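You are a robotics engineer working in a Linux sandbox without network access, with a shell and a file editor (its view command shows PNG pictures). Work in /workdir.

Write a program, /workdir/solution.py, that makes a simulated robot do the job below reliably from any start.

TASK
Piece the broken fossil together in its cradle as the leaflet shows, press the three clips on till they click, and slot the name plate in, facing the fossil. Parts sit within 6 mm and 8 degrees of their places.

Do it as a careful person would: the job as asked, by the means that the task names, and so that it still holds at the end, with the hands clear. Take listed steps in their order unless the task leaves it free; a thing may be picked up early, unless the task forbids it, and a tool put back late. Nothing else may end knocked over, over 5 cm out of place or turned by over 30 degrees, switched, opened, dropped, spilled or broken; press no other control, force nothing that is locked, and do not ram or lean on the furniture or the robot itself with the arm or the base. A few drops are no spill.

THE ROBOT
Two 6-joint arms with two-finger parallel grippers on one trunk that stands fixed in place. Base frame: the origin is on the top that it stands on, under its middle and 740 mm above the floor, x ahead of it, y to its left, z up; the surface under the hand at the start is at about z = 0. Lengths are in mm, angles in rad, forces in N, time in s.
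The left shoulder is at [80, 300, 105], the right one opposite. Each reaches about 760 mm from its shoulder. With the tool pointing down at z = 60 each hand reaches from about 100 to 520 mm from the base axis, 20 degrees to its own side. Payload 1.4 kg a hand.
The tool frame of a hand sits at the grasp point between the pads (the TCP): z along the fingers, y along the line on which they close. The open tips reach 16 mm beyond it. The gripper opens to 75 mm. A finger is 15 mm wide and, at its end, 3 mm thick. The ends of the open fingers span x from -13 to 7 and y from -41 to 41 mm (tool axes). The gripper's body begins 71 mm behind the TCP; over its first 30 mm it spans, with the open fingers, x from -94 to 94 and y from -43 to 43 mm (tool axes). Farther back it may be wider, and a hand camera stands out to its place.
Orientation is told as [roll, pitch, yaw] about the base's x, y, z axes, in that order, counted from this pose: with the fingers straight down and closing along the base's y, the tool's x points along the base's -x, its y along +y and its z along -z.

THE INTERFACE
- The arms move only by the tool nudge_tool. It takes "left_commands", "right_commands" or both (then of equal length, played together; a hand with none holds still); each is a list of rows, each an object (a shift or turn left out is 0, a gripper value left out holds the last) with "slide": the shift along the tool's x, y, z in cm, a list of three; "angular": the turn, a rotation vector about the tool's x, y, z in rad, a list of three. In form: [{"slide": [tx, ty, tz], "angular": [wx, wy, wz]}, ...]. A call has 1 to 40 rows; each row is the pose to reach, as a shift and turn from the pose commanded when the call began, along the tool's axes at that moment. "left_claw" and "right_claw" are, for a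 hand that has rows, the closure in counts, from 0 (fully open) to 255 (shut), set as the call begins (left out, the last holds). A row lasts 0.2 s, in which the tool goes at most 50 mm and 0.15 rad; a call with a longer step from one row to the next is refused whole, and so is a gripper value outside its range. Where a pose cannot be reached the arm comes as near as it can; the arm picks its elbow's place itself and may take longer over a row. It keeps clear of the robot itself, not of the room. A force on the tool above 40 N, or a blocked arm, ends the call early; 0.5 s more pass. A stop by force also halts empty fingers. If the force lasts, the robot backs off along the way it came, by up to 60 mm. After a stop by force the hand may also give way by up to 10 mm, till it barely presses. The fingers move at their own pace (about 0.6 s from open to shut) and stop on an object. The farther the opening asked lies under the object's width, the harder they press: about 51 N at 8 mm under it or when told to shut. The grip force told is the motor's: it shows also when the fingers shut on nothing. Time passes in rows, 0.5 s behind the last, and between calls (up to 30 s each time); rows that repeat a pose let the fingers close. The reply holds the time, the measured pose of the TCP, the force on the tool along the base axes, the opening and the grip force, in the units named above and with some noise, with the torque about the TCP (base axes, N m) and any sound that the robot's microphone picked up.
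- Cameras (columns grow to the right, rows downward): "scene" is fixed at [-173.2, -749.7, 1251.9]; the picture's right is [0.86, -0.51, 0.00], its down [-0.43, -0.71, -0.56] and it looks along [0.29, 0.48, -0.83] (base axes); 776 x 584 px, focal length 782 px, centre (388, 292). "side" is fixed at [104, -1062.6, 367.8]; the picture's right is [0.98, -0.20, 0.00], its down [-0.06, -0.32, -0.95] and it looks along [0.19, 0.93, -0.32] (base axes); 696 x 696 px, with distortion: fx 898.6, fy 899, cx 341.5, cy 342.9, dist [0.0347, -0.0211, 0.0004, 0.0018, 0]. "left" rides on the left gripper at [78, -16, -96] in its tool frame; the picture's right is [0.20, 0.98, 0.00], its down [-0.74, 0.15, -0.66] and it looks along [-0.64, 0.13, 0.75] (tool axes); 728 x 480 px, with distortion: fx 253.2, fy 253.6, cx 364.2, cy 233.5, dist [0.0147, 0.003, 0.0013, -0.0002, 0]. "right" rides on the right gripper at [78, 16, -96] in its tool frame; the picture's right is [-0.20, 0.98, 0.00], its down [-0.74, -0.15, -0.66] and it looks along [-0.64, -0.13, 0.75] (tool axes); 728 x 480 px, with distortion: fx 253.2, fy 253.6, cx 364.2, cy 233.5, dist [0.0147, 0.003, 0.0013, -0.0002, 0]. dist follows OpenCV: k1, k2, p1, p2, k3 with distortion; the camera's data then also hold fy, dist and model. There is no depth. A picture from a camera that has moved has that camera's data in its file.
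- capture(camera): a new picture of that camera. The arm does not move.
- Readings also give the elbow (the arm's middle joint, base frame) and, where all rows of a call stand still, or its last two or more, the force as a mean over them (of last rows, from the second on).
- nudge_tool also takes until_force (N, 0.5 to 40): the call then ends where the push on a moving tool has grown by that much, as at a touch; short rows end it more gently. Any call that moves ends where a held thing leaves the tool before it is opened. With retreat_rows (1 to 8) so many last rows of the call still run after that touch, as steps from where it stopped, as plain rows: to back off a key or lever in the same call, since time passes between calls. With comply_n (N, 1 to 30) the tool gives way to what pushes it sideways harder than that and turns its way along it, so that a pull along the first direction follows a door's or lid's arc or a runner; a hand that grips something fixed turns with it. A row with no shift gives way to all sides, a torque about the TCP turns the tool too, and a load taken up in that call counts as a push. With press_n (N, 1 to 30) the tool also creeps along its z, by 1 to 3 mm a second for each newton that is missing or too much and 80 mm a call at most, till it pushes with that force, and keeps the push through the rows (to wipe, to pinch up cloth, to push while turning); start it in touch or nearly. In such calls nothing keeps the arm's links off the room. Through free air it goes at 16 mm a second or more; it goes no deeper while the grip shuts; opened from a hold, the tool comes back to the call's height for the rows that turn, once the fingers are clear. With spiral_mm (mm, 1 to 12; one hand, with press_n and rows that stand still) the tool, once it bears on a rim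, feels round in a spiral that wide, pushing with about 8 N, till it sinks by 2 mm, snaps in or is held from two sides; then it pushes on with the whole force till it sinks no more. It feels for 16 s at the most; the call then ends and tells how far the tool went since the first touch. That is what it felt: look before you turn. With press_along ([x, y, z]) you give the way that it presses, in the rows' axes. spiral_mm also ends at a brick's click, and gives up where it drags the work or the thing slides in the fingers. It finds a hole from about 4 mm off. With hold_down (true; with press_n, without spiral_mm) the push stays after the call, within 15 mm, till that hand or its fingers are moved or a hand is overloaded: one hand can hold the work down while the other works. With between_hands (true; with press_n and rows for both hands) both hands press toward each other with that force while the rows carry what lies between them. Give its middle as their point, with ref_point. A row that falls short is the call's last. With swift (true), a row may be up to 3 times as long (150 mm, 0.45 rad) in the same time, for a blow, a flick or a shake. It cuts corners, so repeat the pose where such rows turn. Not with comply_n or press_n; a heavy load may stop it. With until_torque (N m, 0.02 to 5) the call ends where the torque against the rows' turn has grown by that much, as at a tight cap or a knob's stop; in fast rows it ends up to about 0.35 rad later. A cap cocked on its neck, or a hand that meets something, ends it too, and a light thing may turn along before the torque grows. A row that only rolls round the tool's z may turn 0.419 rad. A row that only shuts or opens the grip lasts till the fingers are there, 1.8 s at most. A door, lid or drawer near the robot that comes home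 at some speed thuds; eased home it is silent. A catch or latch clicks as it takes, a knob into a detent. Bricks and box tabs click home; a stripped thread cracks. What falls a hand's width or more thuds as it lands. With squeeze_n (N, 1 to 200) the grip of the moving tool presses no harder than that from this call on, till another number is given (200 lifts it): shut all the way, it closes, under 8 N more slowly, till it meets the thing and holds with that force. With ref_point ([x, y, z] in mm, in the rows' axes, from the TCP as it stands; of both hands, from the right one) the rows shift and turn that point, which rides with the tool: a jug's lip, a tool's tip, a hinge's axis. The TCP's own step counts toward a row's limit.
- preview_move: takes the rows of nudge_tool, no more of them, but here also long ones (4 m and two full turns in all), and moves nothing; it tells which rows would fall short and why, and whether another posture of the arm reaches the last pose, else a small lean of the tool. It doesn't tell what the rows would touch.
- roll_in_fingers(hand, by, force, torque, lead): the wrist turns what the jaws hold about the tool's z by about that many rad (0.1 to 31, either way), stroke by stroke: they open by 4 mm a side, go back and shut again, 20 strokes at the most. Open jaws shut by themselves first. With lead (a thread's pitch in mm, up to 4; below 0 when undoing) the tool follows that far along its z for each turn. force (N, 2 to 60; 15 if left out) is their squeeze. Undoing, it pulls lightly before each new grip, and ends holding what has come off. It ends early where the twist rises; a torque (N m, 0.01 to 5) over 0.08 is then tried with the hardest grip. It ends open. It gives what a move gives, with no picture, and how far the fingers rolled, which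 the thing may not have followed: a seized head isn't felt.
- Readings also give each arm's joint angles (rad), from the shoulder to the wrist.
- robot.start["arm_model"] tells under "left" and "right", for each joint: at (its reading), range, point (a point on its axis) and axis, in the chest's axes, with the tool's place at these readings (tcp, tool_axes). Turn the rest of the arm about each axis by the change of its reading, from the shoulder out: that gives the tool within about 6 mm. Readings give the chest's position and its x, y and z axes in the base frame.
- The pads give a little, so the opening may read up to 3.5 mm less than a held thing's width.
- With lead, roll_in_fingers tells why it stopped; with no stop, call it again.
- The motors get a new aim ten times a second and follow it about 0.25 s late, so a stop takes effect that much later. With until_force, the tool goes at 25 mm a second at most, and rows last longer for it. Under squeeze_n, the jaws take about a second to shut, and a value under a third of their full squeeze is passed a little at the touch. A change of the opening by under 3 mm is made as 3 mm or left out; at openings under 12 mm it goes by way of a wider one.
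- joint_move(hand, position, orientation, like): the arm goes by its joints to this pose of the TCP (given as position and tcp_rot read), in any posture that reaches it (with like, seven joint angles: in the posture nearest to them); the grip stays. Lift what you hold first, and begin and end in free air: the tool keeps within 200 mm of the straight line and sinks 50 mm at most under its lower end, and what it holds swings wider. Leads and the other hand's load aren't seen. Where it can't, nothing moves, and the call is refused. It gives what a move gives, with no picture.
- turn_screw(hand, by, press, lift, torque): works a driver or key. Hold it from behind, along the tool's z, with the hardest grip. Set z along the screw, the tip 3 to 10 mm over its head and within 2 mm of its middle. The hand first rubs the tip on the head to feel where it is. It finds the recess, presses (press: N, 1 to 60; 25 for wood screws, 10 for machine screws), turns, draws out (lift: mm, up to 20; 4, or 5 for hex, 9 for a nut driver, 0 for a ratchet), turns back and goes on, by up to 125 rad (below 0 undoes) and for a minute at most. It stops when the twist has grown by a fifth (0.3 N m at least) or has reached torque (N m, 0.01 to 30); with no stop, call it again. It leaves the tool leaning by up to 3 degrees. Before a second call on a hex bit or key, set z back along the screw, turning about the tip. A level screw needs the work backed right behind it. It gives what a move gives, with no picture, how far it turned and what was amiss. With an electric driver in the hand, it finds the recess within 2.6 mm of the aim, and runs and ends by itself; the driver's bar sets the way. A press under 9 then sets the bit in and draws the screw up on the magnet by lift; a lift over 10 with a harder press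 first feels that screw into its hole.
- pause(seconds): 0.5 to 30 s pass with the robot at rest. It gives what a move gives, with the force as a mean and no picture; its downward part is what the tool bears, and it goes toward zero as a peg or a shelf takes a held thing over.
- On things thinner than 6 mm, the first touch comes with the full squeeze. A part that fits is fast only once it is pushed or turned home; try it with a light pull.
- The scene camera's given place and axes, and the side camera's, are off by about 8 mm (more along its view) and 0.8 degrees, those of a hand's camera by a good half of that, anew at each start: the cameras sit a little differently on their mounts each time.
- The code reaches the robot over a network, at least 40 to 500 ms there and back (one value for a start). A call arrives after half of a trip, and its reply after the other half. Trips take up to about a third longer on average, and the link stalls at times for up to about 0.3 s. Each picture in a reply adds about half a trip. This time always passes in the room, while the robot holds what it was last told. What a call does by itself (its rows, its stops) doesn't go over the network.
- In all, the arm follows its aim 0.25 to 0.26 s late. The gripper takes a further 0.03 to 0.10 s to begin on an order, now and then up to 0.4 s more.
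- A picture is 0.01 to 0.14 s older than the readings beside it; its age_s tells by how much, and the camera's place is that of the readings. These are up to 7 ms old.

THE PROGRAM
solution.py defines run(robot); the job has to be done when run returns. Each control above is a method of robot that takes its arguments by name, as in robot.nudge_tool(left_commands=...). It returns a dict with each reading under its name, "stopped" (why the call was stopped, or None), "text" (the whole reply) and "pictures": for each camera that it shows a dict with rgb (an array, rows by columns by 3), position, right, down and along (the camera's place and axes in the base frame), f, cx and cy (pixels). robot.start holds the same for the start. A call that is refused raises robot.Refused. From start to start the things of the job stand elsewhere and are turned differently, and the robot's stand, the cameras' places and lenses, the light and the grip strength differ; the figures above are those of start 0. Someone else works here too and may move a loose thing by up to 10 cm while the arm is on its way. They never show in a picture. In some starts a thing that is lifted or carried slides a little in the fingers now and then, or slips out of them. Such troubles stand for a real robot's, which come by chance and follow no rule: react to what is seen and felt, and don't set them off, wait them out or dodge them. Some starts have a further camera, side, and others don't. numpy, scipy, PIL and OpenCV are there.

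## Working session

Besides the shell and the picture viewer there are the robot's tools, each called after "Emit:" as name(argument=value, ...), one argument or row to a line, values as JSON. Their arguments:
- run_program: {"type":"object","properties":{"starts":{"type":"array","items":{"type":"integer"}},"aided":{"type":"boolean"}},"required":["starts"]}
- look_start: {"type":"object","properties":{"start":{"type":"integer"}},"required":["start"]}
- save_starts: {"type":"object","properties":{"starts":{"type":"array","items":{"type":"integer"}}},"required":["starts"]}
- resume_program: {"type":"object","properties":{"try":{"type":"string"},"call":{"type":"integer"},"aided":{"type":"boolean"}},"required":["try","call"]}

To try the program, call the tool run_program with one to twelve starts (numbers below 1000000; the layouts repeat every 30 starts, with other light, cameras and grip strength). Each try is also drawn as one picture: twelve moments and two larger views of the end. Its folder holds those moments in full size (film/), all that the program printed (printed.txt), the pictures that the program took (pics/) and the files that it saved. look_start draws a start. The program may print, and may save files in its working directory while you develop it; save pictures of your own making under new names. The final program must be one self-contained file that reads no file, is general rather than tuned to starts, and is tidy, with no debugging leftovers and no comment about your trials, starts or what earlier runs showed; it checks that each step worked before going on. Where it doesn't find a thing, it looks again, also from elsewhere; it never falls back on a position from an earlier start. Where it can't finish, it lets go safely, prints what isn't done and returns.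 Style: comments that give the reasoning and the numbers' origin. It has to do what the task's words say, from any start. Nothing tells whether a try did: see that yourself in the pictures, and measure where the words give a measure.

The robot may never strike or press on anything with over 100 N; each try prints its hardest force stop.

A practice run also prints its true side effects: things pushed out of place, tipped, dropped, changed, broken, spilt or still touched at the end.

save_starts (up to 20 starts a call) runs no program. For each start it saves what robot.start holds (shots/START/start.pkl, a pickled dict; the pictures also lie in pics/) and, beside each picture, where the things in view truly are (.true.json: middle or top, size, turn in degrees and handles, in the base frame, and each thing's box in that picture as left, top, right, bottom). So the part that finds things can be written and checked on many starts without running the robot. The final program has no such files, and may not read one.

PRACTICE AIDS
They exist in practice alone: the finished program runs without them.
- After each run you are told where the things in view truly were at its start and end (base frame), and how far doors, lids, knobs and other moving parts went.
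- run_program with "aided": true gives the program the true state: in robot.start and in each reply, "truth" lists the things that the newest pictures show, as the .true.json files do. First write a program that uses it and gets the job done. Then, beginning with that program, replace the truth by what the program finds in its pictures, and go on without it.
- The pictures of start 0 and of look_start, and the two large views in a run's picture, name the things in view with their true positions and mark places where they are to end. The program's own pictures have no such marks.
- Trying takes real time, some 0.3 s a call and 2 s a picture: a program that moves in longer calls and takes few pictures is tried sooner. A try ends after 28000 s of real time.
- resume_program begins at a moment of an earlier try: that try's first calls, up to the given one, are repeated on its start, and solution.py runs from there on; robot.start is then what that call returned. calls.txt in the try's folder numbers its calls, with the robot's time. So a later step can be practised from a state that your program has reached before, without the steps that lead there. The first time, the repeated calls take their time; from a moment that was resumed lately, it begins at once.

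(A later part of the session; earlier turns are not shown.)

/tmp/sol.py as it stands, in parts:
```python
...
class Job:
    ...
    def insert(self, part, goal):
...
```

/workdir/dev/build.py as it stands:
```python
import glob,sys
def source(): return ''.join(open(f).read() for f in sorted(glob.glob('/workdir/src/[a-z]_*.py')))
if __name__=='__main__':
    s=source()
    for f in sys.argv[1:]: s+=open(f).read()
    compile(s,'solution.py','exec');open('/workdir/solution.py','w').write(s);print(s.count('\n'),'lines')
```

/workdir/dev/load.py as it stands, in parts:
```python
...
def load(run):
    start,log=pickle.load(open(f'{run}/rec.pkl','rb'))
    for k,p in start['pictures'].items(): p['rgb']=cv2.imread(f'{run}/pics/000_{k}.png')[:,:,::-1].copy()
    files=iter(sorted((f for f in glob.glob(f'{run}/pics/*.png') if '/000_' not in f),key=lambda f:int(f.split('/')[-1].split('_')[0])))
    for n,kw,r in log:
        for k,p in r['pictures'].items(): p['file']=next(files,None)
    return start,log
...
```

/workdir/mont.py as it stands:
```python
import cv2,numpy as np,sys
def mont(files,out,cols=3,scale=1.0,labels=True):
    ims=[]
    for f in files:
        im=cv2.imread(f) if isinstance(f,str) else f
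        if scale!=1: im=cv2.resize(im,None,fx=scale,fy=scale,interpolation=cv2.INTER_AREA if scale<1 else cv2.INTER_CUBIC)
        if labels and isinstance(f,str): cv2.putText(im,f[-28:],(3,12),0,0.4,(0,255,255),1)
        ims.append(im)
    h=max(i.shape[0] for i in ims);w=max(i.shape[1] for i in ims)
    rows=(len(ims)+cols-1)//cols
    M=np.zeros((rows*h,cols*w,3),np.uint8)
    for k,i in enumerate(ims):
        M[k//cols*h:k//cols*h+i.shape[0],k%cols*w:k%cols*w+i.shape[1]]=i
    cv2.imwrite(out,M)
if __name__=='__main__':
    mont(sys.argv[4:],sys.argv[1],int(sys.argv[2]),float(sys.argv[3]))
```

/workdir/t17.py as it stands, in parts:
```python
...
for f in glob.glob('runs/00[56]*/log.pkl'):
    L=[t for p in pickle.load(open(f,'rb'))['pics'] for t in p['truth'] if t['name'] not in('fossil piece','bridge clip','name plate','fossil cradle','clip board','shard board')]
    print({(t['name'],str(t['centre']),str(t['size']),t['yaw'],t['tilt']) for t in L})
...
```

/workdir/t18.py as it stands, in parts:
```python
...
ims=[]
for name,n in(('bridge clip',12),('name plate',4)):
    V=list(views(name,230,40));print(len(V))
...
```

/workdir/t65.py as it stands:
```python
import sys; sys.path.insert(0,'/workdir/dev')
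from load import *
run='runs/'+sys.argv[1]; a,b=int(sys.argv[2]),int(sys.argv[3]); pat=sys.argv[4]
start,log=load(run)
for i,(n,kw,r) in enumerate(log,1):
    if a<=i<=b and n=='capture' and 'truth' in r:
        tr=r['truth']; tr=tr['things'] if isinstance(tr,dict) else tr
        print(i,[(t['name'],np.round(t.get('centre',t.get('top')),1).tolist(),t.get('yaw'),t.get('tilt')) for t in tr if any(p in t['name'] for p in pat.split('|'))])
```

Emit:
run_program(
  starts=[50,51,55,26,28,29,14],
  aided=true,
)

```text
start 50: the program ran to its end; ended at 1514 s after 747 calls; force stops 0; side effects: none; picture: runs/020_start50/film.png
truly, at the start (base frame, mm): fossil cradle middle [294.0, -103.0, 18.0], turned -154.0 degrees; fossil piece middle [317.0, 119.0, 20.0], turned 83.0 degrees; fossil piece middle [233.0, -382.0, 20.0], turned 32.0 degrees; fossil piece middle [433.0, 193.0, 20.0], turned 9.0 degrees; fossil piece middle [243.0, 125.0, 20.0], turned -10.0 degrees; fossil piece middle [411.0, -378.0, 20.0], turned -72.0 degrees; fossil piece middle [278.0, 209.0, 20.0], turned -100.0 degrees; fossil piece middle [410.0, 109.0, 20.0], turned -84.0 degrees; fossil piece middle [292.0, -373.0, 20.0], turned 10.0 degrees; fossil piece middle [358.0, 201.0, 20.0], turned 150.0 degrees; name plate middle [425.0, -485.0, 32.0], turned -90.0 degrees; bridge clip middle [204.0, -511.0, 21.0], turned 85.0 degrees; bridge clip middle [288.0, -462.0, 15.0], turned 173.0 degrees; bridge clip middle [357.0, -473.0, 15.0], turned 88.0 degrees; clip board middle [330.0, -435.0, 9.0], turned -90.0 degrees; shard board middle [328.0, 159.0, 6.0], turned -90.0 degrees
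truly, at the end (base frame, mm): fossil cradle middle [295.0, -103.0, 18.0], turned -154.0 degrees; fossil piece middle [400.0, -43.0, 37.0], turned -154.0 degrees; fossil piece middle [373.0, -56.0, 37.0], turned -154.0 degrees; fossil piece middle [346.0, -70.0, 37.0], turned -154.0 degrees; fossil piece middle [315.0, -85.0, 37.0], turned -155.0 degrees; fossil piece middle [291.0, -95.0, 37.0], turned -154.0 degrees; fossil piece middle [262.0, -111.0, 37.0], turned -154.0 degrees; fossil piece middle [233.0, -124.0, 37.0], turned -154.0 degrees; fossil piece middle [208.0, -136.0, 37.0], turned -154.0 degrees; fossil piece middle [179.0, -149.0, 37.0], turned -154.0 degrees; name plate middle [319.0, -153.0, 49.0], turned -154.0 degrees; bridge clip middle [207.0, -136.0, 42.0], turned -154.0 degrees; bridge clip middle [291.0, -96.0, 42.0], turned 26.0 degrees; bridge clip middle [375.0, -56.0, 42.0], turned 26.0 degrees; clip board middle [330.0, -435.0, 9.0], turned -90.0 degrees; shard board middle [328.0, 159.0, 6.0], turned -90.0 degrees
37 Trying again: the piece 1 from the wide end is not where it was.
41 Trying again: no room for the fingers at the piece 1 from the wide end.
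43 Trying again: no room for the fingers at the piece 1 from the wide end.
75 SABOTAGE piece 1 from the wide end f 0.70 [ -9. -66.  80.]
77 Trying again: the piece 1 from the wide end slipped out.
136 Trying again: no room for the fingers at the piece 1 from the wide end.
154 Trying again: the arm fell short.
188 Trying again: out of reach.
188 Trying again: out of reach.
188 Trying again: out of reach.
188 Trying again: out of reach.
188 Trying again: out of reach.
188 Trying again: out of reach.
431 SABOTAGE piece 5 from the wide end f 0.66 [-16. 109.  73.]
433 Trying again: the piece 5 from the wide end slipped out.
623 SABOTAGE clip 2 f 0.50 [-17. -43. 115.]
625 Trying again: the clip 2 slipped out.
711 SABOTAGE name plate f 0.49 [ 15. 133.  94.]
713 Trying again: the name plate slipped out.
747 The fossil is mounted.

start 51: the program ran to its end; ended at 1448 s after 739 calls; force stops 0; side effects: none; picture: runs/020_start51/film.png
truly, at the start (base frame, mm): fossil cradle middle [291.0, -224.0, 18.0], turned -177.0 degrees; fossil piece middle [325.0, 115.0, 20.0], turned -85.0 degrees; fossil piece middle [261.0, -376.0, 20.0], turned -110.0 degrees; fossil piece middle [400.0, 223.0, 20.0], turned 173.0 degrees; fossil piece middle [243.0, 125.0, 20.0], turned -105.0 degrees; fossil piece middle [435.0, -353.0, 21.0], turned -105.0 degrees; fossil piece middle [244.0, 241.0, 20.0], turned -53.0 degrees; fossil piece middle [404.0, 81.0, 20.0], turned 18.0 degrees; fossil piece middle [316.0, -361.0, 20.0], turned -90.0 degrees; fossil piece middle [337.0, 218.0, 20.0], turned -111.0 degrees; name plate middle [438.0, -482.0, 32.0], turned -90.0 degrees; bridge clip middle [264.0, -464.0, 15.0], turned 124.0 degrees; bridge clip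 middle [339.0, -537.0, 21.0], turned -24.0 degrees; bridge clip middle [405.0, -481.0, 15.0], turned 155.0 degrees; shard board middle [331.0, 167.0, 6.0], turned -97.0 degrees; clip board middle [343.0, -432.0, 9.0], turned -90.0 degrees
truly, at the end (base frame, mm): fossil cradle middle [291.0, -224.0, 18.0], turned -177.0 degrees; fossil piece middle [410.0, -210.0, 37.0], turned -177.0 degrees; fossil piece middle [382.0, -211.0, 37.0], turned -176.0 degrees; fossil piece middle [352.0, -212.0, 37.0], turned -176.0 degrees; fossil piece middle [318.0, -214.0, 37.0], turned -177.0 degrees; fossil piece middle [292.0, -215.0, 37.0], turned -177.0 degrees; fossil piece middle [256.0, -217.0, 37.0], turned -177.0 degrees; fossil piece middle [225.0, -219.0, 37.0], turned -177.0 degrees; fossil piece middle [198.0, -222.0, 37.0], turned -177.0 degrees; fossil piece middle [167.0, -222.0, 37.0], turned -177.0 degrees; name plate middle [295.0, -279.0, 49.0], turned -177.0 degrees; bridge clip middle [291.0, -216.0, 42.0], turned 3.0 degrees; bridge clip middle [384.0, -211.0, 42.0], turned 3.0 degrees; bridge clip middle [198.0, -221.0, 42.0], turned 3.0 degrees; clip board middle [343.0, -432.0, 9.0], turned -90.0 degrees; shard board middle [331.0, 167.0, 6.0], turned -97.0 degrees
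37 Trying again: the piece 1 from the wide end is not where it was.
146 SABOTAGE piece 3 from the wide end f 0.70 [  1. -46.  90.]
148 Trying again: the piece 3 from the wide end slipped out.
319 SABOTAGE piece 8 from the wide end f 0.89 [-80.  16.  78.]
321 Trying again: the piece 8 from the wide end slipped out.
329 Trying again: the piece 8 from the wide end is not where it was.
337 Trying again: the piece 8 from the wide end is not where it was.
396 Trying again: the arm fell short.
397 Trying again: the arm fell short.
398 Trying again: the arm fell short.
537 Trying again: the clip 2 slipped out.
550 Trying again: the clip 2 slipped out.
601 SABOTAGE clip 3 f 0.59 [-75. 123.  74.]
603 Trying again: the clip 3 slipped out.
673 SABOTAGE name plate f 0.78 [-31. 100.  81.]
675 Trying again: the name plate slipped out.
739 The fossil is mounted.

start 55: the program ran to its end; ended at 905 s after 502 calls; force stops 0; side effects: none; picture: runs/020_start55/film.png
truly, at the start (base frame, mm): fossil cradle middle [314.0, -63.0, 18.0], turned -173.0 degrees; fossil piece middle [323.0, 114.0, 20.0], turned -72.0 degrees; fossil piece middle [233.0, -410.0, 20.0], turned 175.0 degrees; fossil piece middle [392.0, 226.0, 20.0], turned -49.0 degrees; fossil piece middle [215.0, 138.0, 20.0], turned 99.0 degrees; fossil piece middle [419.0, -398.0, 20.0], turned -73.0 degrees; fossil piece middle [230.0, 207.0, 20.0], turned -122.0 degrees; fossil piece middle [417.0, 139.0, 20.0], turned 128.0 degrees; fossil piece middle [305.0, -466.0, 20.0], turned 93.0 degrees; fossil piece middle [324.0, 229.0, 20.0], turned 163.0 degrees; name plate middle [430.0, -505.0, 32.0], turned -91.0 degrees; bridge clip middle [202.0, -458.0, 21.0], turned -84.0 degrees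; bridge clip middle [306.0, -534.0, 15.0], turned 90.0 degrees; bridge clip middle [313.0, -341.0, 21.0], turned 2.0 degrees; clip board middle [336.0, -453.0, 9.0], turned -91.0 degrees; shard board middle [317.0, 167.0, 6.0], turned -84.0 degrees
truly, at the end (base frame, mm): fossil cradle middle [314.0, -63.0, 18.0], turned -173.0 degrees; fossil piece middle [430.0, -42.0, 37.0], turned -173.0 degrees; fossil piece middle [403.0, -43.0, 37.0], turned -173.0 degrees; fossil piece middle [373.0, -48.0, 37.0], turned -173.0 degrees; fossil piece middle [339.0, -51.0, 37.0], turned -173.0 degrees; fossil piece middle [313.0, -54.0, 37.0], turned -173.0 degrees; fossil piece middle [279.0, -60.0, 37.0], turned -173.0 degrees; fossil piece middle [247.0, -62.0, 37.0], turned -173.0 degrees; fossil piece middle [221.0, -67.0, 37.0], turned -173.0 degrees; fossil piece middle [190.0, -70.0, 37.0], turned -173.0 degrees; name plate middle [321.0, -118.0, 49.0], turned -173.0 degrees; bridge clip middle [313.0, -55.0, 42.0], turned -173.0 degrees; bridge clip middle [221.0, -66.0, 42.0], turned 7.0 degrees; bridge clip middle [405.0, -44.0, 42.0], turned 7.0 degrees; clip board middle [337.0, -453.0, 9.0], turned -91.0 degrees; shard board middle [317.0, 167.0, 6.0], turned -84.0 degrees
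102 SABOTAGE piece 3 from the wide end f 0.79 [ 22. -39.  67.]
104 Trying again: the piece 3 from the wide end slipped out.
176 SABOTAGE piece 5 from the wide end f 0.75 [-38.  89.  70.]
178 Trying again: the piece 5 from the wide end slipped out.
238 Trying again: the piece 7 from the wide end slipped out.
250 Trying again: the piece 7 from the wide end slipped out.
283 Trying again: no room for the fingers at the piece 8 from the wide end.
386 SABOTAGE clip 2 f 0.77 [-32. 116.  88.]
388 Trying again: the clip 2 slipped out.
461 SABOTAGE name plate f 0.72 [-48. 164.  75.]
463 Trying again: the name plate slipped out.
502 The fossil is mounted.

start 26: the program ran to its end; ended at 1376 s after 717 calls; force stops 0; side effects: none; picture: runs/020_start26/film.png
truly, at the start (base frame, mm): fossil cradle middle [287.0, -22.0, 18.0], turned 91.0 degrees; fossil piece middle [317.0, 183.0, 20.0], turned -139.0 degrees; fossil piece middle [257.0, -251.0, 20.0], turned 125.0 degrees; fossil piece middle [407.0, 289.0, 20.0], turned -136.0 degrees; fossil piece middle [256.0, 198.0, 20.0], turned 124.0 degrees; fossil piece middle [412.0, -274.0, 20.0], turned -74.0 degrees; fossil piece middle [248.0, 314.0, 20.0], turned -128.0 degrees; fossil piece middle [403.0, 199.0, 20.0], turned 151.0 degrees; fossil piece middle [330.0, -271.0, 20.0], turned -68.0 degrees; fossil piece middle [320.0, 332.0, 20.0], turned -5.0 degrees; name plate middle [423.0, -381.0, 32.0], turned -92.0 degrees; bridge clip middle [232.0, -417.0, 21.0], turned 10.0 degrees; bridge clip middle [291.0, -373.0, 25.0], turned 178.0 degrees; bridge clip middle [348.0, -409.0, 15.0], turned -86.0 degrees; shard board middle [330.0, 265.0, 6.0], turned -90.0 degrees; clip board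 middle [329.0, -328.0, 9.0], turned -92.0 degrees
truly, at the end (base frame, mm): fossil cradle middle [287.0, -22.0, 18.0], turned 91.0 degrees; fossil piece middle [298.0, -141.0, 37.0], turned 92.0 degrees; fossil piece middle [297.0, -113.0, 37.0], turned 92.0 degrees; fossil piece middle [296.0, -83.0, 37.0], turned 91.0 degrees; fossil piece middle [296.0, -48.0, 37.0], turned 92.0 degrees; fossil piece middle [295.0, -22.0, 37.0], turned 92.0 degrees; fossil piece middle [294.0, 12.0, 37.0], turned 91.0 degrees; fossil piece middle [295.0, 44.0, 37.0], turned 91.0 degrees; fossil piece middle [293.0, 71.0, 37.0], turned 91.0 degrees; fossil piece middle [292.0, 102.0, 37.0], turned 91.0 degrees; name plate middle [455.0, -28.0, 2.0], turned -130.0 degrees; bridge clip middle [293.0, 71.0, 42.0], turned 91.0 degrees; bridge clip middle [295.0, -22.0, 42.0], turned -89.0 degrees; bridge clip middle [297.0, -115.0, 42.0], turned -88.0 degrees; shard board middle [330.0, 265.0, 6.0], turned -90.0 degrees; clip board middle [277.0, -174.0, 51.0], turned -7.0 degrees
45 SABOTAGE piece 1 from the wide end f 0.50 [222. -32.  66.]
47 Trying again: the piece 1 from the wide end slipped out.
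55 Trying again: no room for the fingers at the piece 1 from the wide end.
66 Trying again: out of reach.
84 Trying again: the piece 1 from the wide end is not where it was.
92 Trying again: the piece 1 from the wide end is not where it was.
222 Trying again: the piece 5 from the wide end is not where it was.
224 Trying again: the piece 5 from the wide end is not where it was.
308 SABOTAGE piece 8 from the wide end f 0.74 [-136.   -2.   80.]
310 Trying again: the piece 8 from the wide end slipped out.
401 SABOTAGE clip 2 f 0.72 [-112.  -58.   85.]
403 Trying again: the clip 2 slipped out.
511 SABOTAGE name plate f 0.71 [-78. -28.  77.]
513 Trying again: the name plate slipped out.
522 Trying again: the name plate is not where it was.
534 Trying again: the name plate is not where it was.
545 Trying again: the name plate is not where it was.
562 Trying again: the fingers do not close on the name plate's width.
572 Trying again: the fingers do not close on the name plate's width.
615 Trying again: the fingers do not close on the name plate's width.
618 Trying again: the name plate is not where it was.
626 Trying again: no room for the fingers at the name plate.
628 Trying again: no room for the fingers at the name plate.
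641 Trying again: the name plate slipped out.
647 Trying again: no grip fits the name plate as it was seen.
698 Trying again: no grip fits the name plate as it was seen.
716 Stopping: no arm can bring the name plate to its place.
717 Not done: name plate

start 28: the program ran to its end; ended at 1340 s after 656 calls; force stops 0; side effects: none; picture: runs/020_start28/film.png
truly, at the start (base frame, mm): fossil cradle middle [277.0, 20.0, 18.0], turned 170.0 degrees; fossil piece middle [316.0, 323.0, 20.0], turned -71.0 degrees; fossil piece middle [290.0, -268.0, 20.0], turned 21.0 degrees; fossil piece middle [384.0, 436.0, 20.0], turned -48.0 degrees; fossil piece middle [253.0, 349.0, 20.0], turned 44.0 degrees; fossil piece middle [388.0, -165.0, 20.0], turned 179.0 degrees; fossil piece middle [221.0, 415.0, 20.0], turned -121.0 degrees; fossil piece middle [403.0, 357.0, 20.0], turned 123.0 degrees; fossil piece middle [308.0, -190.0, 20.0], turned 57.0 degrees; fossil piece middle [311.0, 410.0, 20.0], turned -60.0 degrees; name plate middle [425.0, -285.0, 32.0], turned -90.0 degrees; bridge clip middle [202.0, -256.0, 21.0], turned -85.0 degrees; bridge clip middle [196.0, -146.0, 6.0], turned 156.0 degrees; bridge clip middle [373.0, -296.0, 15.0], turned -139.0 degrees; clip board middle [330.0, -235.0, 9.0], turned -90.0 degrees; shard board middle [309.0, 375.0, 6.0], turned -83.0 degrees
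truly, at the end (base frame, mm): fossil cradle middle [277.0, 22.0, 18.0], turned 170.0 degrees; fossil piece middle [395.0, 9.0, 37.0], turned 170.0 degrees; fossil piece middle [368.0, 15.0, 37.0], turned 170.0 degrees; fossil piece middle [338.0, 19.0, 37.0], turned 172.0 degrees; fossil piece middle [304.0, 24.0, 37.0], turned 171.0 degrees; fossil piece middle [279.0, 30.0, 37.0], turned 170.0 degrees; fossil piece middle [244.0, 34.0, 37.0], turned 170.0 degrees; fossil piece middle [213.0, 41.0, 37.0], turned 170.0 degrees; fossil piece middle [186.0, 44.0, 37.0], turned 170.0 degrees; fossil piece middle [156.0, 50.0, 37.0], turned 170.0 degrees; name plate middle [268.0, -33.0, 49.0], turned 170.0 degrees; bridge clip middle [278.0, 30.0, 42.0], turned -10.0 degrees; bridge clip middle [370.0, 14.0, 42.0], turned 170.0 degrees; bridge clip middle [186.0, 45.0, 42.0], turned -10.0 degrees; shard board middle [309.0, 375.0, 6.0], turned -83.0 degrees; clip board middle [330.0, -235.0, 9.0], turned -90.0 degrees
129 SABOTAGE piece 4 from the wide end f 0.63 [ -13. -183.   79.]
131 Trying again: the piece 4 from the wide end slipped out.
232 Trying again: the piece 7 from the wide end slipped out.
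346 SABOTAGE piece 9 from the wide end f 0.84 [-124.  -69.   86.]
348 Trying again: the piece 9 from the wide end slipped out.
365 Trying again: the fingers do not close on the piece 9 from the wide end's width.
369 Trying again: no room for the fingers at the piece 9 from the wide end.
380 Trying again: the fingers do not close on the piece 9 from the wide end's width.
391 Trying again: the fingers do not close on the piece 9 from the wide end's width.
403 Trying again: the fingers do not close on the piece 9 from the wide end's width.
513 Trying again: the clip 2 is not where it was.
539 SABOTAGE clip 2 f 0.61 [-57. 121. 103.]
541 Trying again: the clip 2 slipped out.
623 SABOTAGE name plate f 0.57 [-89. 152.  74.]
625 Trying again: the name plate slipped out.
656 The fossil is mounted.

start 29: the program ran to its end; ended at 578 s after 281 calls; force stops 0; side effects: none; picture: runs/020_start29/film.png
truly, at the start (base frame, mm): fossil cradle middle [338.0, -35.0, 18.0], turned -90.0 degrees; fossil piece middle [341.0, 177.0, 20.0], turned 77.0 degrees; fossil piece middle [236.0, -297.0, 20.0], turned 178.0 degrees; fossil piece middle [429.0, 311.0, 20.0], turned -55.0 degrees; fossil piece middle [265.0, 207.0, 20.0], turned -98.0 degrees; fossil piece middle [407.0, -275.0, 20.0], turned -73.0 degrees; fossil piece middle [251.0, 300.0, 20.0], turned -149.0 degrees; fossil piece middle [429.0, 209.0, 20.0], turned -84.0 degrees; fossil piece middle [307.0, -291.0, 20.0], turned -9.0 degrees; fossil piece middle [347.0, 311.0, 20.0], turned -104.0 degrees; name plate middle [418.0, -382.0, 32.0], turned -91.0 degrees; bridge clip middle [224.0, -252.0, 21.0], turned 82.0 degrees; bridge clip middle [356.0, -427.0, 21.0], turned -20.0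 degrees; bridge clip middle [115.0, -461.0, 6.0], turned -92.0 degrees; shard board middle [347.0, 260.0, 6.0], turned -90.0 degrees; clip board middle [325.0, -330.0, 9.0], turned -91.0 degrees
truly, at the end (base frame, mm): fossil cradle middle [338.0, -35.0, 18.0], turned -90.0 degrees; fossil piece middle [340.0, 178.0, 20.0], turned 76.0 degrees; fossil piece middle [236.0, -297.0, 20.0], turned 178.0 degrees; fossil piece middle [351.0, 141.0, 19.0], turned 2.0 degrees; fossil piece middle [330.0, -8.0, 37.0], turned -90.0 degrees; fossil piece middle [330.0, -34.0, 37.0], turned -90.0 degrees; fossil piece middle [331.0, -68.0, 37.0], turned -90.0 degrees; fossil piece middle [329.0, -99.0, 37.0], turned -90.0 degrees; fossil piece middle [331.0, -128.0, 37.0], turned -90.0 degrees; fossil piece middle [330.0, -159.0, 37.0], turned -90.0 degrees; name plate middle [418.0, -382.0, 32.0], turned -91.0 degrees; bridge clip middle [224.0, -253.0, 21.0], turned 82.0 degrees; bridge clip middle [357.0, -428.0, 21.0], turned -19.0 degrees; bridge clip middle [115.0, -461.0, 6.0], turned -92.0 degrees; clip board middle [325.0, -330.0, 9.0], turned -91.0 degrees; shard board middle [347.0, 260.0, 6.0], turned -90.0 degrees
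75 Trying again: out of reach.
86 Trying again: out of reach.
157 Trying again: the piece 4 from the wide end slipped out.
168 SABOTAGE piece 4 from the wide end f 0.74 [-99.  21. 103.]
170 Trying again: the piece 4 from the wide end slipped out.
262 Trying again: the piece 7 from the wide end slipped out.
268 Trying again: no grip fits the piece 7 from the wide end as it was seen.
274 Trying again: no grip fits the piece 7 from the wide end as it was seen.
280 Stopping: no arm can bring the piece 7 from the wide end to its place.
281 Not done: piece 7 from the wide end, piece 8 from the wide end, piece 9 from the wide end, clip 1, clip 2, clip 3, name plate

start 14: the program ran to its end; ended at 1530 s after 729 calls; force stops 0; side effects: none; picture: runs/020_start14/film.png
truly, at the start (base frame, mm): fossil cradle middle [323.0, -181.0, 18.0], turned -117.0 degrees; fossil piece middle [307.0, 66.0, 20.0], turned 70.0 degrees; fossil piece middle [336.0, -493.0, 20.0], turned 180.0 degrees; fossil piece middle [406.0, 189.0, 20.0], turned -10.0 degrees; fossil piece middle [238.0, 37.0, 20.0], turned 16.0 degrees; fossil piece middle [436.0, -449.0, 20.0], turned -144.0 degrees; fossil piece middle [224.0, 182.0, 20.0], turned -93.0 degrees; fossil piece middle [391.0, 78.0, 20.0], turned -120.0 degrees; fossil piece middle [342.0, -440.0, 20.0], turned -71.0 degrees; fossil piece middle [315.0, 189.0, 20.0], turned -49.0 degrees; name plate middle [428.0, -555.0, 32.0], turned -95.0 degrees; bridge clip middle [219.0, -548.0, 21.0], turned -149.0 degrees; bridge clip middle [278.0, -554.0, 16.0], turned 7.0 degrees; bridge clip middle [361.0, -578.0, 15.0], turned -93.0 degrees; clip board middle [338.0, -497.0, 9.0], turned -95.0 degrees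; shard board middle [326.0, 119.0, 6.0], turned -90.0 degrees
truly, at the end (base frame, mm): fossil cradle middle [323.0, -181.0, 18.0], turned -117.0 degrees; fossil piece middle [371.0, -71.0, 37.0], turned -118.0 degrees; fossil piece middle [358.0, -96.0, 37.0], turned -118.0 degrees; fossil piece middle [344.0, -123.0, 37.0], turned -117.0 degrees; fossil piece middle [328.0, -154.0, 37.0], turned -117.0 degrees; fossil piece middle [316.0, -177.0, 37.0], turned -118.0 degrees; fossil piece middle [301.0, -208.0, 37.0], turned -118.0 degrees; fossil piece middle [285.0, -235.0, 37.0], turned -117.0 degrees; fossil piece middle [274.0, -260.0, 37.0], turned -117.0 degrees; fossil piece middle [259.0, -287.0, 37.0], turned -117.0 degrees; name plate middle [372.0, -206.0, 49.0], turned -117.0 degrees; bridge clip middle [359.0, -95.0, 42.0], turned -117.0 degrees; bridge clip middle [316.0, -177.0, 42.0], turned 63.0 degrees; bridge clip middle [273.0, -260.0, 42.0], turned 63.0 degrees; clip board middle [338.0, -497.0, 9.0], turned -95.0 degrees; shard board middle [326.0, 119.0, 6.0], turned -90.0 degrees
44 SABOTAGE piece 1 from the wide end f 0.58 [-29.  65. 123.]
46 Trying again: the piece 1 from the wide end slipped out.
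55 Trying again: the piece 1 from the wide end is not where it was.
257 Trying again: the piece 5 from the wide end is not where it was.
259 Trying again: the piece 5 from the wide end is not where it was.
375 SABOTAGE piece 9 from the wide end f 0.89 [-123.  -33.   74.]
377 Trying again: the piece 9 from the wide end slipped out.
383 Trying again: no room for the fingers at the piece 9 from the wide end.
386 Trying again: no room for the fingers at the piece 9 from the wide end.
386 Trying again: no grip fits the piece 9 from the wide end as it was seen.
401 Trying again: the fingers do not close on the piece 9 from the wide end's width.
413 Trying again: the fingers do not close on the piece 9 from the wide end's width.
449 Trying again: no room for the fingers at the piece 9 from the wide end.
452 Trying again: the piece 9 from the wide end is not where it was.
462 Trying again: the piece 9 from the wide end is not where it was.
465 Trying again: the piece 9 from the wide end is not where it was.
468 Trying again: the piece 9 from the wide end is not where it was.
469 Trying again: the arm fell short.
594 SABOTAGE clip 1 f 0.57 [-39. -11. 100.]
596 Trying again: the clip 1 slipped out.
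693 SABOTAGE name plate f 0.66 [ 66. 156.  70.]
695 Trying again: the name plate slipped out.
729 The fossil is mounted.
```

```bash
cd /workdir && W=150 ./tr 020_start29 250 282 | grep -v "settle" | head -48; python t65.py 020_start29 258 281 'fossil piece' | sed -E "s/'fossil piece', //g; s/\.0//g" | cut -c1-230 | tail -3
```

```text
251     shows piece 6  True 0.78 L424 [0.6 0.1 0.2][0.2 0.1 -0.2]
251   HOME piece 6 from the wide end True [0.0 0.0 0.0][2.8 0.0 0.0]
251 ==== INSTALL piece 7 from the wide end t=483
251   HOME piece 7 from the wide end False [-0.1 -0.1 34.9][-280.8 100.1 -17.2]
251 STEP ('home', 'left', '0.8', '[0.00 0.00 -1.00]', '[1.3 0.0 23.5]', '[322 27 26]', 'tilt 0', 'daring', 0)
251 PICK piece 7 from the wide end
253     see piece 7  True 0.78 L619 [1.3 -0.6 0.2][-0.2 0.8 0.3] 
256     see piece 7  True 0.76 0.76 L714 [0.3 -0.0 0.1][-0.2 0.5 -0.1] 
258   grasp off [-0.1 -0.1 -0.1][0.9 0.9 -0.5] width 30.0 of 29.8
260     see piece 7  True 0.76 0.76 L677 [-1.3 -0.2 0.8][-0.0 -0.3 0.0] inhand [-1.3 -0.2 0.8][-0.0 -0.2 0.0]
260 STEP ('home', 'left', '0.4', '[-0.00 0.02 -1.00]', '[0.6 -0.3 24.0]', '[322 27 26]', 'tilt 0', 'daring', 0)
260 INSERT piece 7 from the wide end
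262 PRINT Trying again: the piece 7 from the wide end slipped out.
262 FIND piece 7 from the wide end
262 SEARCH AT [399 147 10]
268     see piece 7  True 0.60 L193 [1.4 1.0 0.0][0.7 0.0 -1.9] 
268     see piece 7  True 0.60 L172 [0.1 -0.8 -0.1][-0.3 -0.4 -0.2] 
268     see piece 7  True 0.58 L150 [0.6 -0.6 0.0][-1.2 -1.0 0.4] 
268   FALLEN cpu 10
268   FOUND [348 139 20] up [0.13 -0.18 -0.98] x [0.99 0.04 0.13]
268   HOME piece 7 from the wide end False [-115.2 -121.5 3.2][-110.4 25.6 3.7]
268 STEP None
268 PRINT Trying again: no grip fits the piece 7 from the wide end as it was seen.
268 FIND piece 7 from the wide end
268 SEARCH AT [348 139 10]
274     see piece 7  True 0.60 L239 [0.0 0.0 -0.5][0.1 -0.0 -0.1] 
274     see piece 7  True 0.54 L230 [0.3 1.2 -0.9][2.2 -0.1 -2.6] 
274     see piece 7  True 0.46 L252 [-0.5 0.1 0.2][0.5 -1.2 -3.8] 
274   FALLEN cpu 11
274   FOUND [347 137 17] up [0.13 -0.05 -0.99] x [0.99 0.04 0.13]
274   HOME piece 7 from the wide end False [-119.4 -124.6 -5.2][-110.1 24.6 1.2]
274 STEP None
274 PRINT Trying again: no grip fits the piece 7 from the wide end as it was seen.
274 FIND piece 7 from the wide end
274 SEARCH AT [347 137 10]
280     see piece 7  True 0.54 L228 [0.8 1.7 -2.8][-0.2 0.9 -3.1] 
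280     see piece 7  True 0.52 L178 [-0.2 -0.2 0.6][-0.1 -0.8 -0.3] 
280     see piece 7  True 0.50 L286 [-1.9 0.9 0.1][2.5 -2.1 -3.9] 
280   FALLEN cpu 11
280   FOUND [348 138 17] up [0.16 -0.03 -0.99] x [0.99 0.04 0.16]
280   HOME piece 7 from the wide end False [-118.6 -124.6 -8.0][-110.8 25.7 1.3]
280 STEP None
280 PRINT Stopping: no arm can bring the piece 7 from the wide end to its place.
281 PRINT Not done: piece 7 from the wide end, piece 8 from the wide end, piece 9 from the wide end, clip 1, clip 2, clip 3, name plate
281 END piece 1 from the wide end True [0.0 0.0 0.0][1.2 -0.0 0.0]
281 END piece 2 from the wide end True [0.0 0.0 0.0][0.9 0.0 0.0]
281 END piece 3 from the wide end True [0.0 0.0 0.0][2.1 0.0 0.0]
281 END piece 4 from the wide end True [0.0 0.0 0.0][2.3 0.0 0.0]
276 [([340, 178, 20], 76, 0), ([236, -297, 20], 178, 0), ([351, 141, 19], 2, 143), ([330, -8, 37], -90, 0), ([330, -34, 37], -90, 0), ([331, -68, 37], -90, 0), ([329, -99, 37], -90, 0), ([331, -128, 37], -90, 0), ([330, -159, 37],
278 [([340, 178, 20], 76, 0), ([236, -297, 20], 178, 0), ([351, 141, 19], 2, 143), ([330, -8, 37], -90, 0), ([330, -34, 37], -90, 0), ([331, -68, 37], -90, 0), ([329, -99, 37], -90, 0), ([331, -128, 37], -90, 0), ([330, -159, 37],
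280 [([340, 178, 20], 76, 0), ([236, -297, 20], 178, 0), ([351, 141, 19], 2, 143), ([330, -8, 37], -90, 0), ([330, -34, 37], -90, 0), ([331, -68, 37], -90, 0), ([329, -99, 37], -90, 0), ([331, -128, 37], -90, 0), ([330, -159, 37],
```

```bash
cd /workdir && ls runs/020_start29/pics | tail -8; cat cr.py; ls runs/020_start26/film
```

```text
315_left.json
315_left.png
317_left.json
317_left.png
319_left.json
319_left.png
321_left.json
321_left.png
import sys,cv2,numpy as np
from dev.load import load
# cr.py run box zoom from to [max]
run=sys.argv[1];x0,y0,x1,y1=map(int,sys.argv[2].split(','));z=float(sys.argv[3]);ims=[]
st,log=load('runs/'+run);a,b=int(sys.argv[4]),int(sys.argv[5])
for i,(n,kw,r) in enumerate(log,1):
    if a<=i<=b and n=='capture':
        f=list(r['pictures'].values())[0]['file']
        im=cv2.resize(cv2.imread(f)[y0:y1,x0:x1],None,fx=z,fy=z,interpolation=cv2.INTER_CUBIC);cv2.putText(im,'%d %s'%(i,kw['camera']),(4,14),0,.5,(255,255,255),1);ims.append(im)
ims=ims[:int(sys.argv[6]) if len(sys.argv)>6 else 6]
n=max(1,1300//ims[0].shape[1]);n=min(n,len(ims));ims+=[ims[0]*0]*(-len(ims)%n)
cv2.imwrite('v/a.png',np.vstack([np.hstack(ims[i:i+n]) for i in range(0,len(ims),n)]))
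00_0s.png
01_42s.png
02_93s.png
03_136s.png
04_227s.png
05_325s.png
06_456s.png
07_637s.png
08_876s.png
09_1026s.png
10_1199s.png
11_1376s.png
```

```bash
cd /workdir && python cr.py 020_start29 240,60,480,260 1.8 263 268 3
```

```text
(no output)
```

View /workdir/v/a.png

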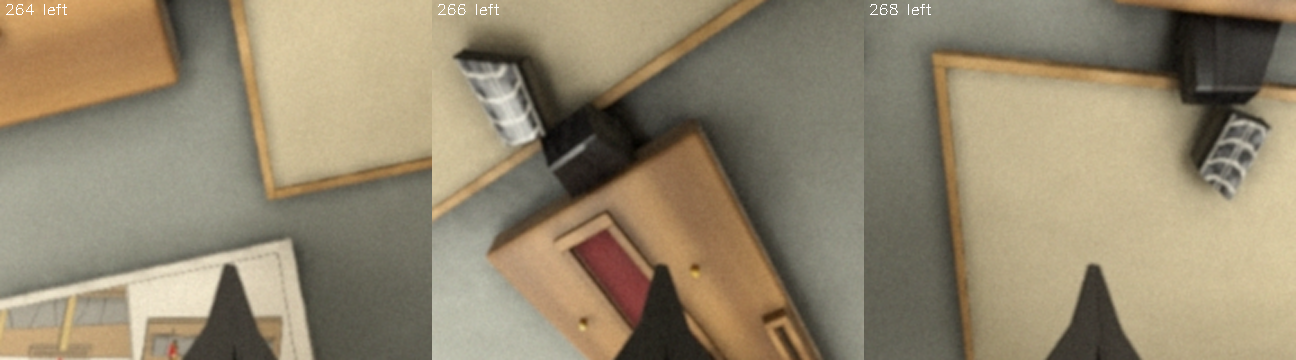

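```bash
cd /workdir && W=125 ./tq 020_start26 509 717 "SEARCH" | cut -c1-125 | head -60; python t65.py 020_start26 509 717 'plate' | sed -E "s/'name plate', //g; s/\.0//g" | awk '{k=$0; sub(/^[0-9]+ /,"",k); if(k!=p && k!="[]") {print; p=k}}' | tr '\n' ' '
```

```text
509 STEP (home, right, 0.4, [0.02 -0.02 -1.00], [-0.4 0.6 43.5], [230 -27 26], tilt 0, d, 0)
511 PRINT SABOTAGE name plate f 0.71 [-78. -28. 77.]
513 PRINT the name plate slipped out.
513 FIND name plate
513 SEARCH AT [282 -72 10]
519 FOUND [234 -35 56] up [0.13 -0.07 0.99] x [0.00 0.99 0.13]
519 STEP (home, left, 1.1, [-0.25 0.00 -0.97], [4.0 0.0 44.1], [230 -28 26], tilt 0, d, 0)
522 PRINT the name plate is not where it was.
522 FIND name plate
522 SEARCH AT [234 -35 10]
531 FOUND [229 -24 48] up [-0.04 -0.29 0.96] x [0.01 1.00 -0.04]
531 STEP (home, left, 1.0, [0.00 0.00 -1.00], [0.0 0.0 43.0], [230 -28 26], tilt 0, d, 0)
534 PRINT the name plate is not where it was.
534 FIND name plate
534 SEARCH AT [229 -24 10]
543 FOUND [230 -28 49] up [-0.02 -0.33 0.94] x [0.01 1.00 -0.02]
543 STEP (home, right, 1.1, [0.25 0.00 -0.97], [-4.0 0.0 44.1], [230 -28 26], tilt 0, d, 0)
545 PRINT the name plate is not where it was.
545 FIND name plate
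545 SEARCH AT [230 -28 10]
553 FOUND [251 -28 35] up [-0.11 0.98 0.15] x [0.02 0.99 -0.11]
553 STEP (pass, left, 7.2, [0.00 -1.00 0.00], [0.0 14.5 22.0], [250 16 113], tilt 45, d, 0)
562 PRINT the fingers do not close on the name plates width.
562 STEP (pass, right, 7.2, [0.00 -1.00 0.00], [0.0 14.5 22.0], [250 -16 113], tilt 45, d, 0)
572 PRINT the fingers do not close on the name plates width.
607 STEP (home, right, 1.8, [0.00 0.00 -1.00], [-20.0 0.0 43.0], [232 -26 26], tilt 0, d, 0)
615 PRINT the fingers do not close on the name plates width.
615 STEP (home, right, 1.8, [0.00 0.00 -1.00], [20.0 0.0 43.0], [231 -26 26], tilt 0, d, 0)
618 PRINT the name plate is not where it was.
618 FIND name plate
618 SEARCH AT [419 -388 10]
624 FOUND [423 -405 9] up [0.03 -1.00 -0.02] x [-0.05 -1.00 0.03]
624 STEP (pass, right, 5.4, [0.00 1.00 0.00], [12.0 -14.5 22.9], [259 -7 109], tilt 31, d, 1)
626 PRINT no room for the fingers at the name plate.
626 STEP (pass, right, 6.2, [-0.20 0.98 0.00], [15.2 -15.4 22.9], [261 -13 114], tilt 48, d, 1)
628 PRINT no room for the fingers at the name plate.
628 STEP (pass, right, 4.8, [0.00 1.00 0.00], [0.0 -14.5 22.9], [254 -10 109], tilt 28, d, 2)
637 grasp off [-0.2 0.0 0.0][0.4 0.0 -1.6] width 41.4 of 45.8
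639 STEP (pass, right, 4.4, [-0.24 0.97 0.02], [5.2 -21.7 23.9], [256 -15 113], tilt 46, d, 0)
641 PRINT the name plate slipped out.
641 FIND name plate
641 SEARCH AT [333 -61 10]
647 FOUND [372 -98 37] up [-0.22 0.00 -0.98] x [0.97 -0.11 -0.22]
647 STEP None
647 PRINT no grip fits the name plate as it was seen.
681 FIND name plate
681 SEARCH AT [372 -98 10]
687 FOUND [358 -38 23] up [-0.06 -0.02 -1.00] x [-1.00 -0.02 -0.06]
687 FIND cradle
698 STEP None
698 PRINT no grip fits the name plate as it was seen.
698 FIND name plate
698 SEARCH AT [358 -38 10]
705 FOUND [360 26 2] up [0.01 -1.00 0.00] x [0.06 -1.00 0.01]
705 FIND cradle
716 STEP None
716 PRINT Stopping: no arm can bring the name plate to its place.
717 PRINT Not done: name plate
509 [([423, -381, 96], -92, 1)] 515 [([455, -28, 2], -130, 90)] 
```

```bash
cd /workdir && W=200 ./tr 020_start51 390 402 | grep -v "see " | head -24; echo; W=200 ./tr 020_start50 150 156 | grep -v "see "| head; W=160 ./tr 020_start50 180 190 | grep -v "see " | head -24; W=200 ./tr 020_start14 468 470 | grep -v "see " | head -8
```

```text
392 FIND piece 8 from the wide end
392 SEARCH AT [396 113 10]
392     via 1
395   FOUND [390 105 19] up [0.00 0.00 1.00] x [-0.64 -0.77 0.00]
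395   HOME piece 8 from the wide end False [0.0 0.0 45.4][-31.4 -305.1 -16.9]
395 STEP ('home', 'right', '2.0', '[-0.43 0.00 -0.90]', '[7.7 0.0 24.6]', '[384 -202 26]', 'tilt 0', 'daring', 0)
395 PICK piece 8 from the wide end
396 PRINT Trying again: the arm fell short.
396   HOME piece 8 from the wide end False [0.0 0.0 45.4][-31.4 -305.1 -16.9]
396 STEP ('home', 'right', '2.4', '[-0.30 0.00 -0.96]', '[5.5 0.0 24.6]', '[384 -202 26]', 'tilt 0', 'daring', 0)
396 PICK piece 8 from the wide end
397 PRINT Trying again: the arm fell short.
397   HOME piece 8 from the wide end False [0.0 0.0 45.4][-31.4 -305.1 -16.9]
397 STEP ('home', 'right', '2.9', '[-0.56 0.00 -0.83]', '[9.8 0.0 24.3]', '[384 -202 26]', 'tilt 0', 'daring', 0)
397 PICK piece 8 from the wide end
398 PRINT Trying again: the arm fell short.

152     settle miss [-0.6 0.4 -2.4] [-0 0 5 -0 -5 1]
154 PRINT Trying again: the arm fell short.
188    cradle [287 -104 17] yaw -156 tilt 0
188    board [314 -437 6] yaw 88 tilt 0
188    board [328 158 6] yaw 89 tilt 0
188    piece 9 from the wide end [316 119 19] yaw 81 tilt 0
188    piece 8 from the wide end [218 -382 19] yaw 31 tilt 0
188    piece 7 from the wide end [436 189 20] yaw 7 tilt 0
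188    piece 6 from the wide end [243 126 19] yaw -12 tilt 0
188    piece 5 from the wide end [398 -382 19] yaw -73 tilt 0
188    piece 4 from the wide end [280 207 19] yaw -102 tilt 0
188    piece 3 from the wide end [409 105 19] yaw -85 tilt 0
188    piece 2 from the wide end [278 -374 19] yaw 9 tilt 0
188    piece 1 from the wide end [211 350 126] yaw 177 tilt 161
188    clip 1 [186 -510 20] yaw 83 tilt 7
188    clip 2 [272 -463 14] yaw -108 tilt 90
188    clip 3 [340 -477 14] yaw 2 tilt 90
188    name plate [408 -489 32] yaw -91 tilt 1
188 STEP ('down', 'left', '21.6', '[-0.31 -0.20 0.93]', '[7.9 2.3 -5.0]', '[266 365 32]', 'tilt 110', 'daring', 0)
188 SET_DOWN piece 1 from the wide end
188 PRINT Trying again: out of reach.
188 STEP ('down', 'left', '21.6', '[-0.31 -0.20 0.93]', '[7.9 2.3 -5.0]', '[266 365 32]', 'tilt 110', 'daring', 0)
188 SET_DOWN piece 1 from the wide end
188 PRINT Trying again: out of reach.
188 PUT_ASIDE piece 1 from the wide end
188 STEP ('down', 'left', '21.6', '[-0.31 -0.20 0.93]', '[7.9 2.3 -5.0]', '[266 365 32]', 'tilt 110', 'daring', 0)
468 PRINT Trying again: the piece 9 from the wide end is not where it was.
468 FIND piece 9 from the wide end
468 SEARCH AT [334 4 10]
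469 PRINT Trying again: the arm fell short.
```

```bash
cd /workdir && cat > t71.py <<'E'
import sys; sys.path.insert(0,'/workdir/dev')
from load import *
start,log=load('runs/'+sys.argv[1])
for i in map(int,sys.argv[2:]):
    n,kw,r=log[i-1]; arm='left' if 'left_commands' in kw else 'right'
    print(i,arm,r[arm+'_position'],r[arm+'_width'],[l for l in r['text'].split('\n') if not l.startswith(('left_', 'right_', 'chest', 'taken time', 'time_s', 'left joints', 'right joints'))],r[arm+'_joint angles'], r[('left' if arm=='right' else 'right')+'_position'])
E
python t71.py 020_start51 396 397 398 | cut -c1-420;  python t71.py 020_start50 154| cut -c1-420; python t71.py 020_start14 469 | cut -c1-420; W=140 ./tr 020_start29 72 87 | grep -v -E "see |HOME" | head -24
```

```text
396 left [397.2, 224.8, 186.8] 0.6 ['left hand out of reach, approached as far as the arm can: row 5 (row 5: joint 4 at its end (1 is at the shoulder); short by 11.0 mm and 0.017 rad)'] [0.227, 0.316, 0.0, 1.192, 1.442, 1.559, -0.106] [202.4, -345.5, 147.0]
397 left [360.7, 265.0, 184.9] 0.6 ['left hand out of reach, approached as far as the arm can: row 2 (row 2: joint 4 at its end (1 is at the shoulder); short by 23.0 mm and 0.035 rad)'] [0.133, 0.192, 0.0, 1.36, 1.457, 1.566, -0.14] [202.4, -345.4, 147.0]
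398 left [311.3, 302.9, 183.3] 0.6 ['left hand out of reach, approached as far as the arm can: row 2 (row 2: joint 4 at its end (1 is at the shoulder); short by 19.0 mm and 0.035 rad)'] [0.021, 0.033, 0.0, 1.548, 1.475, 1.578, -0.169] [202.4, -345.5, 147.0]
154 left [358.7, -220.6, 35.8] 48.3 ['left hand out of reach, approached as far as the arm can: row 5 (row 5: the arm would meet the other arm; short by 6.0 mm and 0.0 rad)'] [1.281, 1.005, 0.0, 1.061, 0.393, 2.269, -1.171] [204.8, -348.4, 149.8]
469 right [358.1, 36.0, 131.0] 0.9 ['right hand out of reach, approached as far as the arm can: row 2 (row 2: joint 4 at its end (1 is at the shoulder); short by 20.0 mm and 0.052 rad)'] [0.848, 0.764, 0.0, 0.726, 1.442, 1.576, -0.019] [202.3, 343.1, 150.5]
 72     settle miss [-0.8 -0.8 -0.1] [-1 -3 3 1 0 1]
 73     shows piece 1  True 0.87 L179 [0.0 0.0 -0.3][2.0 0.0 -1.2]
 73   OFFSET [3.9 2.6 0.1][-1.7 -0.7 27.1]
 74     settle miss [0.2 0.6 0.3] [4 0 -2 0 -3 -3]
 75     shows piece 1  True 0.80 L355 [-0.2 0.0 -0.2][2.3 -0.0 -0.8]
 75   OFFSET [3.0 1.9 0.0][-2.0 0.6 9.4]
 75 PRINT Trying again: out of reach.
 75 STEP ('home', 'right', '3.9', '[0.01 -0.01 -1.00]', '[2.9 0.2 24.5]', '[321 -129 26]', 'tilt 0', 'daring', 0)
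 75 INSERT piece 2 from the wide end
 78     shows piece 1  None 0.00 L0 [0.0 0.0 0.0][0.0 0.0 0.0]
 78   OFFSET [1.1 0.9 0.2][-1.1 -0.3 46.2]
 79     settle miss [0.4 -0.1 -0.5] [-2 2 -0 -1 1 -1]
 80     shows piece 1  True 0.85 L194 [-0.0 0.1 -0.5][2.7 -0.2 -1.4]
 80   OFFSET [1.9 1.3 -0.2][-1.9 0.4 26.5]
 81     settle miss [-1.1 -0.3 -0.5] [1 -4 7 -4 0 2]
 82     shows piece 1  True 0.83 L358 [0.0 0.0 -0.4][2.2 -0.1 -0.7]
 82   OFFSET [1.9 1.4 0.1][-1.4 -0.5 8.6]
 83     hop [3.1 2.0 0.0][0.2 0.9 3.5] F [-0.2 0.1 2.9]
 84     hop [3.8 2.5 0.1][0.2 0.7 3.3] F [0.4 0.8 4.3]
 85     shows piece 1  True 0.82 L466 [0.3 -0.4 -0.5][2.0 0.1 -0.9]
 85   OFFSET [3.8 2.5 0.2][-2.0 0.6 3.5]
 86     hop [3.8 2.5 0.2][-0.1 1.4 3.9] F [-0.2 0.7 4.1]
 86 PRINT Trying again: out of reach.
 86 STEP ('down', 'right', '3.3', '[0.01 -0.01 -1.00]', '[2.9 0.2 24.5]', '[306 -330 9]', 'tilt 0', 'daring', 0)
```

```bash
cd /workdir && cat > t72.py <<'E'
import sys; sys.path.insert(0,'/workdir/dev')
from load import *
# the true poses of the things that are neither level nor at rest where they were
start,log=load('runs/'+sys.argv[1]); a,b=int(sys.argv[2]),int(sys.argv[3]); xy=np.array(list(map(float,sys.argv[4].split(',')))); last=None
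for i,(n,kw,r) in enumerate(log,1):
    if a<=i<=b and n=='capture':
        c=[(np.round(t['centre']).astype(int).tolist(),t['yaw'],t['tilt']) for t in r['truth'] if t['name']=='fossil piece' and np.linalg.norm(np.array(t['centre'][:2])-xy)<float(sys.argv[5])]
        if c and c!=last: print(i,c); last=c
E
W=125 ./tq 020_start28 348 425 | grep -v FIND | head -24; python t71.py 020_start28 364 379 390 402 | cut -c1-60;  W=125 ./tq 020_start14 377 430 | grep -v FIND | head -16; python t71.py 020_start14 400 412 | cut -c1-60
```

```text
348 PRINT the piece 9 slipped out.
354 FOUND [388 7 35] up [0.11 -0.98 -0.16] x [-0.98 0.15 0.11]
354 STEP (down, right, 11.1, [0.00 1.00 0.00], [0.0 -15.0 10.4], [345 304 16], tilt 33, d, 0)
365 PRINT the fingers do not close on the piece 9s width.
365 STEP (down, left, 11.5, [-0.34 0.94 0.00], [5.5 -16.2 10.4], [397 -171 18], tilt 33, d, 0)
369 PRINT no room for the fingers at the piece 9.
369 STEP (down, right, 11.5, [-0.34 0.94 0.00], [5.5 -16.2 10.4], [394 -170 18], tilt 33, d, 2)
380 PRINT the fingers do not close on the piece 9s width.
380 STEP (down, left, 13.5, [-0.34 0.94 0.00], [5.5 -16.2 10.4], [397 -171 18], tilt 33, d, 2)
391 PRINT the fingers do not close on the piece 9s width.
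391 STEP (down, left, 13.1, [0.00 1.00 0.00], [0.0 -15.0 10.4], [397 -170 16], tilt 33, d, 3)
403 PRINT the fingers do not close on the piece 9s width.
364 right [393.4, 0.5, 44.8] 5.0 [] [0.618, 0.869, 0.0, 0.92
379 right [392.1, 13.6, 50.7] 29.5 [] [0.745, 0.599, 0.0, 1.
390 left [389.3, 1.9, 49.0] 30.0 [] [0.766, 0.613, 0.0, 1.31
402 left [391.3, 1.9, 46.6] 29.8 [] [0.7, 0.942, 0.0, 0.759,
377 PRINT the piece 9 slipped out.
380 FOUND [334 6 14] up [0.07 -0.19 0.98] x [-0.82 0.57 0.07]
380 STEP (down, left, 10.5, [0.06 0.29 -0.96], [-1.0 -4.6 24.6], [328 66 9], tilt 0, d, 1)
383 PRINT no room for the fingers at the piece 9.
383 STEP (down, right, 9.9, [0.00 0.00 -1.00], [0.0 0.0 23.5], [306 66 9], tilt 0, d, 3)
386 PRINT no room for the fingers at the piece 9.
386 STEP None
386 PRINT no grip fits the piece 9 as it was seen.
393 FOUND [358 -60 42] up [0.02 -0.08 -1.00] x [-0.46 -0.89 0.02]
393 STEP (down, left, 19.3, [0.80 0.00 0.61], [-16.0 0.0 -1.7], [355 75 30], tilt 87, d, 0)
401 PRINT the fingers do not close on the piece 9s width.
401 STEP (down, left, 21.3, [0.80 0.00 0.61], [-16.0 0.0 -1.7], [355 75 30], tilt 87, d, 0)
413 PRINT the fingers do not close on the piece 9s width.
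400 left [376.8, -51.5, 53.8] 0.0 [] [0.614, 0.604, 0.0, 1.4
412 left [375.4, -52.2, 53.7] 0.0 [] [0.614, 0.597, 0.0, 1.4
```

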